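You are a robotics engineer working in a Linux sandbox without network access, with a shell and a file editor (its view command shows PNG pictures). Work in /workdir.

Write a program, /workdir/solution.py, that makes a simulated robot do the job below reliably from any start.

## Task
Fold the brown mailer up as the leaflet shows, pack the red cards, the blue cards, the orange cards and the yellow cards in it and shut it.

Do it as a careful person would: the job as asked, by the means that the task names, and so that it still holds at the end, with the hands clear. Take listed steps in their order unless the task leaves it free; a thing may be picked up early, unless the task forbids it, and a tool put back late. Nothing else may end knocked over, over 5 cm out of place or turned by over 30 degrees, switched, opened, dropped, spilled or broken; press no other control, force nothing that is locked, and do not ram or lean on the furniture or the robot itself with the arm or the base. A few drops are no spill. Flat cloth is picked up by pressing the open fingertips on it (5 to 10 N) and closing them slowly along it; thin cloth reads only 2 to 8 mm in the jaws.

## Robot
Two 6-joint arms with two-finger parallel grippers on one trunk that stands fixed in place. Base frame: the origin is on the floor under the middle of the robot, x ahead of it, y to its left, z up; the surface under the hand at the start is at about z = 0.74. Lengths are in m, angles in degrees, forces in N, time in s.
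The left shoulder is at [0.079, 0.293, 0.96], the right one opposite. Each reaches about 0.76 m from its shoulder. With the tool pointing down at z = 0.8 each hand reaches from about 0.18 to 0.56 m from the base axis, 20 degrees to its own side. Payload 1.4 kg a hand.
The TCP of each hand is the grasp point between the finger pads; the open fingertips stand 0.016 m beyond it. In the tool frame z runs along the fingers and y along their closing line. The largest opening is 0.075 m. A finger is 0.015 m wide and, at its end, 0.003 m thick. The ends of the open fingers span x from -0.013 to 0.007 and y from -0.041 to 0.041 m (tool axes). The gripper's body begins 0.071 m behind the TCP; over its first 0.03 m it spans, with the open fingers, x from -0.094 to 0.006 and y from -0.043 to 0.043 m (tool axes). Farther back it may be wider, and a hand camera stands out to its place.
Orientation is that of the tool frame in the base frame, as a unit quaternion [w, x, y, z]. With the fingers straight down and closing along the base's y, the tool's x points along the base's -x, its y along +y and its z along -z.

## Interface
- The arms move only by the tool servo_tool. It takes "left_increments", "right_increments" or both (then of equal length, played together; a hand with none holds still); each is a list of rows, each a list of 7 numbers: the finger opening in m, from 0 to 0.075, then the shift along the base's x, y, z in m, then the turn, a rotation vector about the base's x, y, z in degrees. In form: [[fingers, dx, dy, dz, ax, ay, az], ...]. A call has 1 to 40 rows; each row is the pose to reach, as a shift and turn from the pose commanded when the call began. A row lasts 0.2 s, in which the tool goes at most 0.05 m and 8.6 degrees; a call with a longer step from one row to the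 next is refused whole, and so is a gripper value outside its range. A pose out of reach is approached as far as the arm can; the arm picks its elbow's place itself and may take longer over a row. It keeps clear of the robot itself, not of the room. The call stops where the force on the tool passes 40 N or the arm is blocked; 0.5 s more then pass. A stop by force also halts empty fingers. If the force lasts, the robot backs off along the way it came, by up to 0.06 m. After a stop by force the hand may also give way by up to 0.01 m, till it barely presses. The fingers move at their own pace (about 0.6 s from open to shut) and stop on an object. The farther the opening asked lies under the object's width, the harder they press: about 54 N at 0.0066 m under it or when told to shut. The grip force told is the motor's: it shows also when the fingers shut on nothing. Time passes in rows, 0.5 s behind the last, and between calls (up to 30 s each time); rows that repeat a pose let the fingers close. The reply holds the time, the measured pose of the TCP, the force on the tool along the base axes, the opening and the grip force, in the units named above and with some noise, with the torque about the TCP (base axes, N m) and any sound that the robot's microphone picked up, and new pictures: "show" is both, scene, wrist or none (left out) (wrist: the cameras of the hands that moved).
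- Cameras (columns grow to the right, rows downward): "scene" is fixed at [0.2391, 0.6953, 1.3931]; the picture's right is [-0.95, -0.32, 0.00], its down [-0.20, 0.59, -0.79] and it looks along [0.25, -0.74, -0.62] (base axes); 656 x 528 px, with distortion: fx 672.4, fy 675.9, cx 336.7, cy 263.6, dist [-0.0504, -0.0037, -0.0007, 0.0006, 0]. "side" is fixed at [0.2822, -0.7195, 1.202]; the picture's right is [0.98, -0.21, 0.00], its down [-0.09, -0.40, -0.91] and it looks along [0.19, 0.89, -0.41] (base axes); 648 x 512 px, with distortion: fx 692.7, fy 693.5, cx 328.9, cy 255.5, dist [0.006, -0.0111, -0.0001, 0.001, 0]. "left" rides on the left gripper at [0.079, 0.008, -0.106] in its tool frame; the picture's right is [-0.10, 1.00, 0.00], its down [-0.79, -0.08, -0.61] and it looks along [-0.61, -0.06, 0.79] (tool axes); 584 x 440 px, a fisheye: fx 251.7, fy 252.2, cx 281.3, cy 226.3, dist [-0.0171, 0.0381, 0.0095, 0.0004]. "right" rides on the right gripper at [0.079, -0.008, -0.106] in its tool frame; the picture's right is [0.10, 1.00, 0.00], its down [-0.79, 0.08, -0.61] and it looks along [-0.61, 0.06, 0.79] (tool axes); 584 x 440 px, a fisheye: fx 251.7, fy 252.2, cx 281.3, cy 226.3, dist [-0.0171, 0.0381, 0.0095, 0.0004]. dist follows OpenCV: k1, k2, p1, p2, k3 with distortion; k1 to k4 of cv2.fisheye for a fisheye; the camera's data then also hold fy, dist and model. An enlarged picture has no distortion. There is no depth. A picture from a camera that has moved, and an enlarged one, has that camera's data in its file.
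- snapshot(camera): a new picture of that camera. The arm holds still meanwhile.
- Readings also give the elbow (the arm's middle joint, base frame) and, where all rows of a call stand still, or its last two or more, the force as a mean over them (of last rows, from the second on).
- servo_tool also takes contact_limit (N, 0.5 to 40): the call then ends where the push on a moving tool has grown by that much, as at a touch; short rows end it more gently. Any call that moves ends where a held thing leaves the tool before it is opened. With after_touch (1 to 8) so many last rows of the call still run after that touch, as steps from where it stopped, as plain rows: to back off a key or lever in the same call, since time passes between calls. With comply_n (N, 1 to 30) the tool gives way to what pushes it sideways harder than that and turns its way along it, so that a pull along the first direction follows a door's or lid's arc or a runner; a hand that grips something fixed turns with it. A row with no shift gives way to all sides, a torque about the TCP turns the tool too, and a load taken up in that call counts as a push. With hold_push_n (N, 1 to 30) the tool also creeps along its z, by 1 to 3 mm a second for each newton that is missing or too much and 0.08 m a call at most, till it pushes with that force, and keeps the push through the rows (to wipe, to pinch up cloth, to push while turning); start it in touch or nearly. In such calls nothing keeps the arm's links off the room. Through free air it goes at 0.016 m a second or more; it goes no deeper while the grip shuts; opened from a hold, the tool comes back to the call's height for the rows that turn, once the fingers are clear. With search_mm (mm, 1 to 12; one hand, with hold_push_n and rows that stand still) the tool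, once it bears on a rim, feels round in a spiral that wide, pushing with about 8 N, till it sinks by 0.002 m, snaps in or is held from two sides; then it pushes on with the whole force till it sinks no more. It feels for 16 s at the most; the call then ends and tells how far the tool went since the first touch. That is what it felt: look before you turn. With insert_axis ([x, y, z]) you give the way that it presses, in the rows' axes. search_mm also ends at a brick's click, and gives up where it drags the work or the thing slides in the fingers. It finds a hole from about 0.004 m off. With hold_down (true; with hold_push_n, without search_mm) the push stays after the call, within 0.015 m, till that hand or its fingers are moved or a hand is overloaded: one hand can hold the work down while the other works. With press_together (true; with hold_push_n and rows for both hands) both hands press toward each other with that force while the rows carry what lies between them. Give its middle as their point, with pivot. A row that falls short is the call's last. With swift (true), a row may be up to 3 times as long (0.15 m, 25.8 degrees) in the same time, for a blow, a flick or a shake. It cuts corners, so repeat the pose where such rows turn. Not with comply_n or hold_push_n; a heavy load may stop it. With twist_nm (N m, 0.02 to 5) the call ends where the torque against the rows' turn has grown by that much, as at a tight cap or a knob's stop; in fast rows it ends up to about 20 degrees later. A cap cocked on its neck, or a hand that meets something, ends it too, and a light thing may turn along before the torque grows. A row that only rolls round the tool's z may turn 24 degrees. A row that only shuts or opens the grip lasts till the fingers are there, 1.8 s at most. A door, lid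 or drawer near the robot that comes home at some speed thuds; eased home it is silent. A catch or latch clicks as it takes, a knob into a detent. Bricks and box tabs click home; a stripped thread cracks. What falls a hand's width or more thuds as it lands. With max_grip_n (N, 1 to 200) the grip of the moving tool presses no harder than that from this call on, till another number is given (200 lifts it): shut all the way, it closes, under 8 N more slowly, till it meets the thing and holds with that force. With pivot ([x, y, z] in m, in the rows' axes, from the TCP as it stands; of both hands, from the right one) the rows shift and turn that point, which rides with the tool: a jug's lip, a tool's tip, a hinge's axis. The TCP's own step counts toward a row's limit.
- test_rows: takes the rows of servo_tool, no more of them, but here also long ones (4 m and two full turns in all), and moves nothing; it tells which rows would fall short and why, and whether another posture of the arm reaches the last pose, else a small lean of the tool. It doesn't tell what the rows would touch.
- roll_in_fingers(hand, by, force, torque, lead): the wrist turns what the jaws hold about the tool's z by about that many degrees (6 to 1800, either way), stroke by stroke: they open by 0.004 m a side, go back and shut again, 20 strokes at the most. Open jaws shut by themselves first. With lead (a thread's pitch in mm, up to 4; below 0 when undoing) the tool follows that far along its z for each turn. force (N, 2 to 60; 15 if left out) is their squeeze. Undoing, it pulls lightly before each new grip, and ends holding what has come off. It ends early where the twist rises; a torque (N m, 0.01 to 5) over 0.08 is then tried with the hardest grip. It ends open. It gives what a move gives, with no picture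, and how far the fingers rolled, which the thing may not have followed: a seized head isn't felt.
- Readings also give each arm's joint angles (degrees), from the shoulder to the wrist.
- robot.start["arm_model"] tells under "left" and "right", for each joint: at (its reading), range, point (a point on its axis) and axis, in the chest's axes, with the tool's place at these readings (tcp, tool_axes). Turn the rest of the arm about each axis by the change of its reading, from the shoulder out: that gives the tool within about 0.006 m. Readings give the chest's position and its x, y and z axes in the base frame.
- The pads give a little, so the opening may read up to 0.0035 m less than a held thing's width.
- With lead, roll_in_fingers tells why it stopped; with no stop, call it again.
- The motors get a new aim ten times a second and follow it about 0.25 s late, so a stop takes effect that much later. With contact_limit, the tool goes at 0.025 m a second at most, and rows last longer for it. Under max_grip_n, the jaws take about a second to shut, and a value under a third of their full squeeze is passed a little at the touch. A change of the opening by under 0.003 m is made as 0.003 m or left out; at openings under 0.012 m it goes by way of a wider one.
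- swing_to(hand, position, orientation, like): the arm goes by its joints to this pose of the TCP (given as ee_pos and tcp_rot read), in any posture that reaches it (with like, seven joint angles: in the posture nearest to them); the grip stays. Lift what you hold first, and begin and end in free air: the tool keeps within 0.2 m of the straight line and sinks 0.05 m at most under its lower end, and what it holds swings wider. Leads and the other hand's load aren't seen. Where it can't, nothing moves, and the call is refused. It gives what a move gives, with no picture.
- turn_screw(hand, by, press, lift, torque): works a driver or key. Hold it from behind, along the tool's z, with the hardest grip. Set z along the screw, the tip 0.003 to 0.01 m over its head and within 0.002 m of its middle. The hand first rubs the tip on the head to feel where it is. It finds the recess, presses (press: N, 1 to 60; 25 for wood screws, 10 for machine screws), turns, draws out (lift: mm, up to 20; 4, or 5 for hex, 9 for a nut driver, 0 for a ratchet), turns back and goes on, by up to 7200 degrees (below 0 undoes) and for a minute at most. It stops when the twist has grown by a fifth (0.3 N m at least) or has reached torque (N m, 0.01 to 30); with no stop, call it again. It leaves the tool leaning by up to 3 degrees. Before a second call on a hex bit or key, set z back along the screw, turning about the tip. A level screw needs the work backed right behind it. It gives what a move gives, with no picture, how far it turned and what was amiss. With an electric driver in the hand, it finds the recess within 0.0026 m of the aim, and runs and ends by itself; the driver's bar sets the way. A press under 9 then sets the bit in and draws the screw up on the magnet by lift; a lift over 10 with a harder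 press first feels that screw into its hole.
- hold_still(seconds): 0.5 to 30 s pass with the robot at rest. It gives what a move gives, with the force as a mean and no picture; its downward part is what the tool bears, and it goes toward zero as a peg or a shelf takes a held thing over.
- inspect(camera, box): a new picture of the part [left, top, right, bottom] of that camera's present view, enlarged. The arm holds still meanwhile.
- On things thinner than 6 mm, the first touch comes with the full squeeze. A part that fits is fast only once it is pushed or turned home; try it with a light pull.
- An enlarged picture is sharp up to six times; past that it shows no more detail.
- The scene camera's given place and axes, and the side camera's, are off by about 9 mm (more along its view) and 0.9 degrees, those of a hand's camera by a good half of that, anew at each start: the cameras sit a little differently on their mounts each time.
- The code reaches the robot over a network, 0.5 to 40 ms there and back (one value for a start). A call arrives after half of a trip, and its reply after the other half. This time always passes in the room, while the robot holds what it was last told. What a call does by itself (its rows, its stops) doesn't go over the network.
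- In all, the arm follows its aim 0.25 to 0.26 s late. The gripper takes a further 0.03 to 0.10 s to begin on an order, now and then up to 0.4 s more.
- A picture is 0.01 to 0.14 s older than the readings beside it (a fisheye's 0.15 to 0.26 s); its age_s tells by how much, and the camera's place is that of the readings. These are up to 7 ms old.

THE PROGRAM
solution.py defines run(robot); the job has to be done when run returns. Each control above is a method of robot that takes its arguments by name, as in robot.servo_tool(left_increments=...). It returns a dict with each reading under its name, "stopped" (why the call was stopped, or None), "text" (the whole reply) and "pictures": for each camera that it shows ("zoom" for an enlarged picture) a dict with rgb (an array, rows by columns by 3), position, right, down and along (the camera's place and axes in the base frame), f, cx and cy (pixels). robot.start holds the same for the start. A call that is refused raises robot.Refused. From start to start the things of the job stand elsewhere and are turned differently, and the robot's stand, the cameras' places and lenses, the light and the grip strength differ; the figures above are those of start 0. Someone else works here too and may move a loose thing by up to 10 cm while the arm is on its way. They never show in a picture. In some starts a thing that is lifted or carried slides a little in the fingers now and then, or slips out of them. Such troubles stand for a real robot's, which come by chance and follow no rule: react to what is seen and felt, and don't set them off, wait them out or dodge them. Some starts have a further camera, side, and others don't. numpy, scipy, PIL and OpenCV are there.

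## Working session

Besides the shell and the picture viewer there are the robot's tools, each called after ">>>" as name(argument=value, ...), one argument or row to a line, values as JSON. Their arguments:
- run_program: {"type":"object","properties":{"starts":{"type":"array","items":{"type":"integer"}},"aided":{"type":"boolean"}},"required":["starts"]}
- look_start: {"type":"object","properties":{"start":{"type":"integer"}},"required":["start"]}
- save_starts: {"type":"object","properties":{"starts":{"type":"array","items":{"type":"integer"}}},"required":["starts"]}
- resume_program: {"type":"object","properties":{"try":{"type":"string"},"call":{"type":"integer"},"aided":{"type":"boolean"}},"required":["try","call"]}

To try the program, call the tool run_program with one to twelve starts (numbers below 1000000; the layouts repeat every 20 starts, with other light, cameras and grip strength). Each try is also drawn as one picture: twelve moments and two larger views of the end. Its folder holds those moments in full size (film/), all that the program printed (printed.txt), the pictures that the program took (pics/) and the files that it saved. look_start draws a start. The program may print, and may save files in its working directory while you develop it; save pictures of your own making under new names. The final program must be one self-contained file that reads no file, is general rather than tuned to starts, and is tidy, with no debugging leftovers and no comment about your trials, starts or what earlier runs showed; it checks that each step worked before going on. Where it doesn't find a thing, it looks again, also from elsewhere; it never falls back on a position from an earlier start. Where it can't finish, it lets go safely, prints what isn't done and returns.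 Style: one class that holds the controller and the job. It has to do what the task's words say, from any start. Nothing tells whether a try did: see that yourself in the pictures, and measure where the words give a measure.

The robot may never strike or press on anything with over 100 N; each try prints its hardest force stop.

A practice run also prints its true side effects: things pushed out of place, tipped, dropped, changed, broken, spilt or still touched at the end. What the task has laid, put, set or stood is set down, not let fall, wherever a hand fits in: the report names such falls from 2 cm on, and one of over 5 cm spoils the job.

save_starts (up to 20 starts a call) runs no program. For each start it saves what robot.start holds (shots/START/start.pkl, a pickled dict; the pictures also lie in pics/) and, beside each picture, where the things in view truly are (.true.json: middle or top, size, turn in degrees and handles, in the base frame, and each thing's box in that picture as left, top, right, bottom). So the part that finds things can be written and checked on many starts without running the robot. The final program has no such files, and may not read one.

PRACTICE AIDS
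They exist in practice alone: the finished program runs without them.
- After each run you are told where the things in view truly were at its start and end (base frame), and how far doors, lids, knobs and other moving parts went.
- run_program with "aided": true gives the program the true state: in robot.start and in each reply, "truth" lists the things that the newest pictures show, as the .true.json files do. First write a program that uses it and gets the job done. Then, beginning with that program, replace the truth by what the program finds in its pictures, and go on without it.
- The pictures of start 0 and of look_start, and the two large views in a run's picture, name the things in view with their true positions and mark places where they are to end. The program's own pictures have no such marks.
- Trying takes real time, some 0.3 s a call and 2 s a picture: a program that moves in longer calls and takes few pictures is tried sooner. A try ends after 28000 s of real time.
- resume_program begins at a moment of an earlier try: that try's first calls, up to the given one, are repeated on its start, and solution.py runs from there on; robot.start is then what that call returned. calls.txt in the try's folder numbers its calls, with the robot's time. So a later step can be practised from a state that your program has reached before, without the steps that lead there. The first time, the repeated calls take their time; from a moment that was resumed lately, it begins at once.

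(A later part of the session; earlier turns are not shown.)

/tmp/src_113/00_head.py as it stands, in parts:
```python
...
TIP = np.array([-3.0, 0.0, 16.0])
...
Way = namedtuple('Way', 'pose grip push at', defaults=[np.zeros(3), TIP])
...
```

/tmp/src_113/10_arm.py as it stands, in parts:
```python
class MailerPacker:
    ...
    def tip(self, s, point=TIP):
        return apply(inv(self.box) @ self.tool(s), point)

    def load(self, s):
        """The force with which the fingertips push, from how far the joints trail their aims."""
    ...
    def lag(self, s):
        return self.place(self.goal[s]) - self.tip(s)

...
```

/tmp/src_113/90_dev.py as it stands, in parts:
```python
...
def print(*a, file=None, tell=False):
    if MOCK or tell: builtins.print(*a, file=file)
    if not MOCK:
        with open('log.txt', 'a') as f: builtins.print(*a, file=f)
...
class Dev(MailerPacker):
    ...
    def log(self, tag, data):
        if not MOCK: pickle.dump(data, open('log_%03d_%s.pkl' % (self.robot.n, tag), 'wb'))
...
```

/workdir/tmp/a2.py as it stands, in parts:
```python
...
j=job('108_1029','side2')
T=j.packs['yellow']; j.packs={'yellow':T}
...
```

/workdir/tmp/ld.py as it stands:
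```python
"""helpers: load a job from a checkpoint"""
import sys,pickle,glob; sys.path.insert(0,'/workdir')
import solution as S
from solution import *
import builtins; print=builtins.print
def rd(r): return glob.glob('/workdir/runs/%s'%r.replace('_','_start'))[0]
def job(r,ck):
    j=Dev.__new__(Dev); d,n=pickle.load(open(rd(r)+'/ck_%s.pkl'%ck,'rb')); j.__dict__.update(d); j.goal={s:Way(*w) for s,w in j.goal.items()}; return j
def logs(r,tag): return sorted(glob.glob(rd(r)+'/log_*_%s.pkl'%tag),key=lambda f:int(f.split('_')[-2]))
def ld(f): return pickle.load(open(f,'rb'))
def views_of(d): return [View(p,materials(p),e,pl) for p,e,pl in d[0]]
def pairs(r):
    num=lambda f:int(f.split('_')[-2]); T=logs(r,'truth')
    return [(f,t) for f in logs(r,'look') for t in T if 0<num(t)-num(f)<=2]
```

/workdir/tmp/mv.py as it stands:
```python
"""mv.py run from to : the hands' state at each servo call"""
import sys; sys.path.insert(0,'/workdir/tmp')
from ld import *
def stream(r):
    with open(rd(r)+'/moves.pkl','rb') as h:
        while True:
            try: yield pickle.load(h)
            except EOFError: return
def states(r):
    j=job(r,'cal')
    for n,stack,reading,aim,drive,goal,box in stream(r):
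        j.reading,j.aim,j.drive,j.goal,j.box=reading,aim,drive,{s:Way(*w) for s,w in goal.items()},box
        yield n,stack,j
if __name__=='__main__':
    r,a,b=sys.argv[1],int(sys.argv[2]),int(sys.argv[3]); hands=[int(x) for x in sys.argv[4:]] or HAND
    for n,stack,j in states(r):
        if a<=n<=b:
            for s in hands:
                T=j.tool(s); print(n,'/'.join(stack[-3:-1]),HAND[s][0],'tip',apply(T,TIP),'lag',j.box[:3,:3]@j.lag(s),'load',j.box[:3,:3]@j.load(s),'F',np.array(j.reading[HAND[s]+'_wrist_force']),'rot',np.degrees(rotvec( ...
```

```bash
cd /workdir && cat > tmp/fs.py <<'E'
import sys,re; sys.path.insert(0,'/workdir/tmp')
from mv import *
r,src=sys.argv[1:3]; j=job(src,'cal')
print(''.join(l for l in open(rd(r)+'/log.txt') if 'flap' in l))
for n,stack,reading,aim,drive,goal,box in stream(r):
    j.reading,j.aim,j.drive,j.goal,j.box=reading,aim,drive,{s:Way(*w) for s,w in goal.items()},box
    if 'bend' in stack and len(sys.argv)>3: print(n,'R',j.tip(-1,TIP-30*V),'lag',j.lag(-1),'load',j.load(-1),'push',j.box[:3,:3].T@j.goal[-1].push)
E
python3 tmp/fs.py 115_204 113_204 v
```

```text
#192 t300 held: flap 14 off [10.4 -5.8] -0.8 tilt 0
  B flap 20/1.1(0,-2) 26/2.0(-0,-2) 30=14/3.3(-1,-2) 33/4.9(-2,-2) 36/6.8(-4,-1) 39=14/8.8(-5,-1) 43/10.6(-7,-1) 50/12.2(-8,-1) 62=46/12.6(-8,-2) 86/11.2(-11,-3) 118/9.2(-8,5)
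#210 t312 pressed: flap 127 off [10.4 -6. ] -0.7 tilt 0
#220 look 0.74 at [280.  12.] 2 err [-9.3  6.2] 1.9 flap 74 {flap}

193 R [288.  -62.2   3.6] lag [-0.9  2.1 -0.4] load [ 0.4  0.9 -0.3] push [0. 0. 0.]
194 R [287.7 -61.5   4.2] lag [ 0.   1.9 -1. ] load [ 0.5  0.9 -1.4] push [-0.5  0.5  1. ]
195 R [287.5 -60.8   4.4] lag [ 0.6  1.7 -1.3] load [0.1 1.3 0.5] push [-1.1  1.   1.7]
196 R [287.1 -60.7   4.8] lag [0.9 2.  0.6] load [0.4 2.4 1.4] push [-1.8  1.4  2.3]
198 R [286.9 -60.    5.6] lag [1.  1.7 1.7] load [-1.4  2.1  2.2] push [-2.7  1.9  3. ]
199 R [285.7 -59.4   5.3] lag [1.9 1.3 4.1] load [-2.4  2.4  3.4] push [-3.9  2.6  3.9]
200 R [284.5 -59.1   6.3] lag [2.5 1.2 4.6] load [-3.6  3.1  4.4] push [-5.4  3.4  4.8]
202 R [282.1 -58.7   7.2] lag [4.2 1.  5.6] load [-4.6  4.2  5.4] push [-7.1  4.2  5.6]
203 R [279.3 -58.7  10.4] lag [5.9 1.3 5. ] load [-5.6  5.7  5.8] push [-8.9  5.   6.1]
204 R [273.4 -58.2  15.9] lag [10.1  1.5  2.7] load [-5.7  7.9  5.3] push [-10.7   5.6   5.7]
206 R [257.9 -59.3  21.1] lag [15.3  3.4  7.2] load [-3.8 11.8  3.3] push [-11.5   4.8   1.9]
207 R [236.7 -49.7  25.4] lag [22.1 -5.5  9.1] load [-5.   7.8  0.3] push [-10.6   3.   -1.8]
```

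```bash
cd /workdir && ls && wc -l src/* && cat src/25_pack*
```

```text
__pycache__
b.sh
dev
full.sh
mk.sh
pics
runs
shots
solution.py
src
start0
strip.py
tmp
   176 src/00_head.py
   272 src/05_vision.py
     8 src/08_class.py
   209 src/10_arm.py
   155 src/20_look.py
   293 src/25_pack.py
   659 src/30_fold.py
   162 src/90_dev.py
     1 src/cfg.json
    10 src/x1.txt
  1945 total
    # ---- Packs ----

    def obstacles(self, but):
        """Maps of how high things stand within reach of a finger and of the hand's bulk, without one pack."""
        things = panel_corners(self.box, self.angles) + [pack_corners(T) for colour, T in self.packs.items() if colour != but]
        heights = np.max([self.ground] + [footprint([P]) * (P[:, 2].max() - TABLE) for P in things], 0)
        return [TABLE + cv2.dilate(heights, cv2.getStructuringElement(cv2.MORPH_ELLIPSE, (n, n))) for n in (3, 13)]

    def passable(self, s, ways, obstacles):
        """Whether the arm can go through the way points with its hand clear of things."""
        poses = [blend(a.pose, b.pose, t) for a, b in zip([self.goal[s]] + ways, ways) for t in (1 / 3, 2 / 3, 1)]
        fingers = finger_points(ways[-1].grip)[::3]
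        for T in poses[::-1]:
            F, B = apply(T, fingers), apply(T, BULK[:, :3])
            if (F[:, 2] < on_map(obstacles[0], F)).any() or (B[:, 2] - BULK[:, 3] < on_map(obstacles[1], B) + 5).any():
                return False
        q, (low, high) = self.joints(s), self.arm[s]['range'].T
        for T in poses:
            q, reached = self.solve(s, T, q)
            if not reached or (np.minimum(q - low, high - q) < JOINT_MARGIN).any():
                return False
        return True

    def side_of(self, T):
        return LEFT if T[1, 3] > self.station[1, 3] else RIGHT

    def nearer_hand(self):
        return LEFT if self.box[1, 3] > 0 else RIGHT

    def grasp(self, s, T, tilt, grip=59.0):
        """The way point with the fingers astride a pack, leaning along it."""
        R = T[:3, :3] @ lean(s, 0, tilt)
        return Way(pose(R, apply(T, 3 * W) - R @ (TIP - 6 * W)), grip, np.zeros(3))

    def reach(self, s, T, tilt):
        grasp = self.grasp(s, T, tilt)
        return self.route(s, self.shifted(grasp, 26 * W), 150) + [grasp]

    def grasps(self, T, tilts, obstacles):
        """The hands, the pack's poses (it is the same after half a turn) and the tilts that would do."""
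        for s in (self.side_of(T), -self.side_of(T)):
            for tilt in tilts:
                for held in sorted((T, nudged(T, 180 * np.r_[0, 0, 0, W])), key=lambda T: -T[0, 0] + s * T[1, 0]):
                    if self.passable(s, self.reach(s, held, tilt), obstacles):
                        yield s, held, tilt

    def busy(self):
        """Where the blank and the hands need the table while the mailer is folded."""
        x, y = self.inland[:2, 3]
        zones = ((200, x + 73, -228, 228), (360, 420, -262, 262), (200, x + 120, -158, 158), (200, 600, -155, 0),
                 (200, 800, -120, 120))
        sweep = [P for t in np.linspace(0, 1, 5) for P in panel_corners(blend(self.box, self.station, t), self.angles)]
        return footprint([[(a, y + b) for a in zone[:2] for b in zone[2:]] for zone in zones] + sweep) > 0

    def spots(self, s, taken, toward):
        """Poses for a pack on the free table: near a point, and turned so that the hand can lean outward."""
        free = grown(self.table, -4) & ~grown(taken | grown(self.ground, 4), 6) & (GRID[..., 0] > 360)
        tight = sum(grown(self.ground, margin) for margin in (14, 18, 22))
        outline = PACK * [(x, y, 0) for x in np.linspace(-1, 1, 7) for y in np.linspace(-1, 1, 5)]
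        places, found = GRID[::2, ::2][free[::2, ::2]] + PACK[2] * W, []
        for swing in range(-30, 91, 15):
            R = turn(W, -s * swing)
            fit = places[on_map(free, places[:, None] + outline @ R.T).all(1)]
            cost = np.linalg.norm(fit[:, :2] - toward, axis=1) + 0.3 * abs(swing) + np.maximum(0, fit[:, 0] - 580 + abs(swing))
            cost += 12 * on_map(tight, fit[:, None] + outline @ R.T).max(1)
            found += [(cost[i], pose(R, fit[i])) for i in np.argsort(cost)[:150:6]]
        return [P for _, P in sorted(found, key=lambda spot: spot[0])]

    def pick(self, colour, s, held, tilt):
        """Tells whether the pack was still there and is now in the fingers."""
        self.make_room(s)
        *ways, above, _ = self.reach(s, held, tilt)
        self.move({s: ways + [self.raised(above, 62)]}, speed=160, rest=1)
        if not self.find_packs([self.view(s)], [colour], 40):
            return False
        T = self.packs[colour]
        T = T if T[:3, 0] @ held[:3, 0] > 0 else nudged(T, 180 * np.r_[0, 0, 0, W])
        self.note('pick', colour, s, tilt, (T - held)[:2, 3])
        obstacles = self.obstacles(colour)
        grasps = [self.grasp(s, T, tilt, grip) for grip in (74, 66, 59)]
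        clear = [way for way in grasps if self.passable(s, [self.shifted(way, 18 * W), way], obstacles)]
        if not clear and np.linalg.norm(apply(T, 30 * U) - apply(held, 30 * U)) > 12:
            return False
        grasp = (clear + grasps[-1:])[0]
        self.move({s: [self.goal[s]._replace(grip=grasp.grip), self.shifted(grasp, 18 * W)]}, speed=80, rest=1)
        self.settle(s, 2)
        self.move({s: grasp}, speed=50, rest=1)
        self.settle(s, 2.5)
        self.note('grasp', grasp.grip, self.lag(s))
        if self.lag(s)[2] > -9:
            self.move({s: grasp._replace(grip=0)}, speed=400, rest=6, max_grip_n=12)
        if self.holds_pack(s):
            self.move({s: self.shifted(self.goal[s], 26 * W)}, speed=60)
            return True
        on_edge, above = 12 < self.opening(s) < 24, self.shifted(grasp, 30 * W)
        self.move({s: [grasp] * 4 + [above]}, speed=100, max_grip_n=200)
        if on_edge:
            self.move({s: above._replace(pose=nudged(above.pose, [0, -s * (grasp.grip / 2 + 16), 0, 0, 0, 0]))}, speed=40, rest=2)
        return False

    def holds_pack(self, s):
        self.note('opening', self.opening(s))
        return 38 < self.opening(s) < 52

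    def carrying_height(self, start, end):
        """A pack is carried low, so that it would not fall far, unless something stands on its track."""
        track = covered([blend(start, end, t) for t in np.linspace(0, 1, 20)], -12) > covered([start])
        return 74 if (self.ground[track] > 20).any() else 26

    def set_down(self, s, carry, down):
        """Carries a pack through the way points and lays it down unless it has left the fingers. If something
        is in its way, lays it back where it was; tells whether nothing was."""
        start = self.goal[s]
        carry = [self.shifted(start, max(0, (carry[0].pose - start.pose)[2, 3]) * W)] + carry
        self.move({s: carry}, speed=100, rest=1)
        free = self.settle(s) < 12
        if not free:
            self.move({s: carry[::-1] + [start]}, speed=100, rest=1)
            down = [self.shifted(start, -26 * W)]
        if self.holds_pack(s):
            self.move({s: down + [self.shifted(down[-1], push=-1.5 * W)]}, speed=40, rest=1)
        self.let_go(s)
        return free

    def let_go(self, s):
        free = self.shifted(self.goal[s], grip=52)
        self.move({s: free}, speed=400, rest=3, max_grip_n=200)
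        self.move({s: free._replace(pose=free.pose @ pose(np.eye(3), -70 * W))}, speed=70)

    def shift_pack(self, colour, taken, toward):
        """Moves a pack off the taken part of the table, toward a point. Tells whether there was a way."""
        obstacles = self.obstacles(colour)
        taken = taken | covered([T for name, T in self.packs.items() if name != colour], 8)
        grasps = list(islice(self.grasps(self.packs[colour], TILTS, obstacles), 3))
        for rise, (s, held, tilt) in product((26, 74), grasps):
            reach = self.reach(s, held, tilt)
            for spot in self.spots(s, taken, toward):
                down = self.grasp(s, spot, tilt)
                ways = [self.shifted(reach[-1], rise * W), self.shifted(down, rise * W), self.shifted(down, 10 * W), down]
                if self.carrying_height(held, spot) <= rise and self.passable(s, reach + ways, obstacles):
                    self.note('shift', colour, held[:2, 3], spot[:2, 3], np.degrees(rotvec(spot[:3, :3])[2]), rise)
                    _, *carry, down = (way._replace(grip=0) for way in ways)
                    if self.pick(colour, s, held, tilt) and self.set_down(s, carry, [down]):
                        self.packs[colour] = spot
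                    return True
        return not grasps and self.drag_pack(colour, obstacles)

    def touch(self, s, T, tilt, beyond, rise=0.0):
        """The way point with the fingertip's lowest corner on a pack, that far beyond its middle."""
        R = lean(s, *tilt)
        return Way(pose(R, T[:3, 3] + (beyond, 0, PACK[2] + rise) - R @ (TIP - np.clip(R[2] * (15, 5, 0), -6, 6))), 0)

    def reach_over(self, s, T, how):
        return self.route(s, self.touch(s, T, *how, 10), 150)

    def touches(self, s, colour, obstacles):
        """The tilts and spots that would do: first those tried least, near the middle, that do not stretch the arm."""
        def cost(how):
            elbow = np.degrees(self.solve(s, self.touch(s, T, *how).pose, self.joints(s))[0][2])
            return 20 * self.drags.count((colour, how[0])) - 2 * how[1] - min(elbow, 50)

        T, ways = self.packs[colour], product(DRAG_TILTS, (3, -5, -12))
        return sorted((how for how in ways if self.passable(s, self.reach_over(s, T, how), obstacles)), key=cost)

    def plan_drag(self, s, colour, obstacles):
        """How to touch a pack and the pose that it can be drawn to, or None."""
        def distance(P):
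            return np.linalg.norm(P[:2, 3] - self.handy(s))

        T = self.packs[colour]
        here, borne, touches = covered([T], 8), grown(self.table, -12), self.touches(s, colour, obstacles)
        goals = [nudged(T, [*far * turn(W, a)[0], 0, 0, 0]) for far in range(30, 210, 25) for a in range(0, 360, 10)]
        for goal in sorted(goals, key=distance)[:120]:
            track, heading = footprint([np.r_[pack_corners(T), pack_corners(goal)]]) > here, unit((goal - T)[:3, 3])
            if (obstacles[0][track] > TABLE).any() or not borne[covered([goal])].all():
                continue
            if distance(goal) > distance(T) - 40 and not any(self.grasps(goal, TILTS, obstacles)):
                continue
            for how in touches:
                stays_flat = (np.abs((how[1] * U + 11 * heading) @ T[:3, :3]) < PACK - 5).all()
                if stays_flat and self.passable(s, self.reach_over(s, T, how) + [self.touch(s, goal, *how, 10)], obstacles):
                    self.note('plan', colour, T[:2, 3], goal[:2, 3], how)
                    return how, goal

    def drag_pack(self, colour, obstacles):
        """Looks closely at a pack that no hand can grasp, and draws it into the open. Tells whether there was a way."""
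        s = self.side_of(self.packs[colour])
        plan = self.plan_drag(s, colour, obstacles)
        if not plan:
            return False
        self.make_room(s)
        above = self.touch(s, self.packs[colour], *plan[0], 10)
        self.move({s: self.route(s, self.raised(above, 55), 150)}, speed=160, rest=1)
        if self.find_packs([self.view(s)], [colour], 40):
            how, goal = self.plan_drag(s, colour, obstacles) or plan
            self.note('drag', colour)
            self.drags.append((colour, how[0]))
            height = 0 if how[0] == plan[0][0] else 150
            self.drag(s, self.touch(s, self.packs[colour], *how), self.touch(s, goal, *how), 5, height)
            self.packs[colour] = goal
        return True

    def drag(self, s, on, there, force, height):
        """Comes from a height, presses a fingertip on a pack and draws it along."""
        press = -force * W
        pull = press + 0.55 * force * unit((there.pose - on.pose)[:3, 3])
        self.move({s: self.route(s, self.shifted(on, 10 * W), height)}, speed=100, rest=1)
        self.settle(s, 3)
        self.move({s: [on, on._replace(push=press), on._replace(push=pull), there._replace(push=pull)]}, speed=50, rest=1)
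        if self.lag(s)[2] < 7:
            self.catch_up(s)
        self.move({s: [there._replace(push=press), there, there, self.shifted(there, 30 * W)]}, speed=50)

    def handy(self, s):
        """Where a hand picks up best."""
        return 430, self.station[1, 3] + s * 200

    def lying_on(self, taken):
        """The packs that lie on a part of the table, the farthest first."""
        found = [colour for colour, T in self.packs.items() if (covered([T]) & grown(taken, -4)).any()]
        return sorted(found, key=lambda colour: -self.packs[colour][0, 3])

    def evict(self, taken, but=()):
        """Moves one of the packs off a part of the table. Tells whether there was a way."""
        colours = [colour for colour in self.lying_on(taken) if colour not in but]
        return any(self.shift_pack(colour, taken, self.packs[colour][:2, 3]) for colour in colours)

    def clear_table(self):
        """Moves the packs that lie in the way of the folding; where there is no room, first their neighbours."""
        for _ in range(10):
            busy = self.busy()
            crowding = self.lying_on(busy)
            movable = (self.packs[colour] for colour in crowding
                       if any(self.grasps(self.packs[colour], TILTS, self.obstacles(colour))))
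            wanted = (spot for T in movable for spot in self.spots(self.side_of(T), busy, T[:2, 3])[:40])
            if not (self.evict(busy) or any(self.evict(busy | covered([spot], 10), crowding) for spot in wanted)):
                self.note('left crowding', list(crowding)) if crowding else 0
                return
            self.look()

    def look_inside(self):
        """Finds the packs in the box from above it."""
        s = self.nearer_hand()
        self.make_room(s)
        self.move({s: self.route(s, self.way((-95, 0, 215), lean(s, 0, 16, 25), 75, self.mount[s][:3, 3]), 115)}, rest=1)
        view, floor = self.view(s), footprint(panel_corners(self.box, {})[:1]) > 0
        self.log('inside', ([(view.picture, view.eye, view.play)], self.box, dict(self.angles), ()))
        for colour in COLOURS:
            T = None if MOCK else find_pack([view], colour, floor)
            if T is not None and on_map(floor, T[:3, 3]):
                self.packed[colour] = inv(self.box) @ T
                self.packs.pop(colour, None)
        self.park(*HAND)
        self.note('inside', *[(c, T[:2, 3].round().tolist(), round(np.degrees(np.arctan(-T[0, 0] / T[1, 0])))) for c, T in self.packed.items()])

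    def pack(self, colour):
        """Lays a pack in its quarter of the box. Tells whether a hand could get at it."""
        u, side, roll = QUARTERS[colour]
        for s, held, tilt in self.grasps(self.packs[colour], PACKING_TILTS, self.obstacles(colour)):
            def at(u, v, rise, roll=roll):
                T = pose(turn(V, roll) @ turn(W, -s * 90), [u, v, HALF + PACK[2] * cos(roll) + PACK[1] * sin(abs(roll)) + rise])
                return self.grasp(s, self.box @ T, tilt, 0)

            rise = self.carrying_height(held, nudged(self.box, [0, s * 200, PACK[2], 0, 0, -s * 90]))
            self.note('High', colour) if rise > 30 else 0
            carry = [at(0, s * 200, rise, 0), at(0, s * 165, 74, 0), at(u / 2, side * 41, 70), at(u, side * 41, 24)]
            if self.pick(colour, s, held, tilt) and self.set_down(s, carry, [at(u, side * 41, 4), at(u, side * 33, 0)]):
                self.look()
                self.look_inside()
                if MOCK: self.packed[colour] = pose(np.eye(3), [u + 11, side * 50, 10.5]); self.packs.pop(colour)
            else:
                self.look()
            return True
        return False

    def misplaced(self):
        """The packs in the box that lie in the way of the next, the wings or the flap."""
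        return [colour for colour, T in self.packed.items()
                if abs(T[0, 3] - QUARTERS[colour][0] - 4) > 11 or abs(QUARTERS[colour][1] * T[1, 3] - 34) > 10]

    def tidy(self, colour):
        """Draws a pack in the box to its place."""
        self.note('tidy', colour)
        u, s, roll = QUARTERS[colour]
        R = turn(V, roll) @ lean(s, 0, 26, 90)
        on, there = (self.way([*spot, HALF + 2 * PACK[2]], R, 0, CORNER) for spot in (self.packed[colour][:2, 3], (u, s * 35)))
        self.hold_wall(-s, 16)
        self.drag(s, on, there, 4, 115)
        self.lift_off(-s, slant=0)
        self.look()
        self.look_inside()
        if MOCK: self.packed[colour] = pose(np.eye(3), [u, s * 35, 10.5])
```

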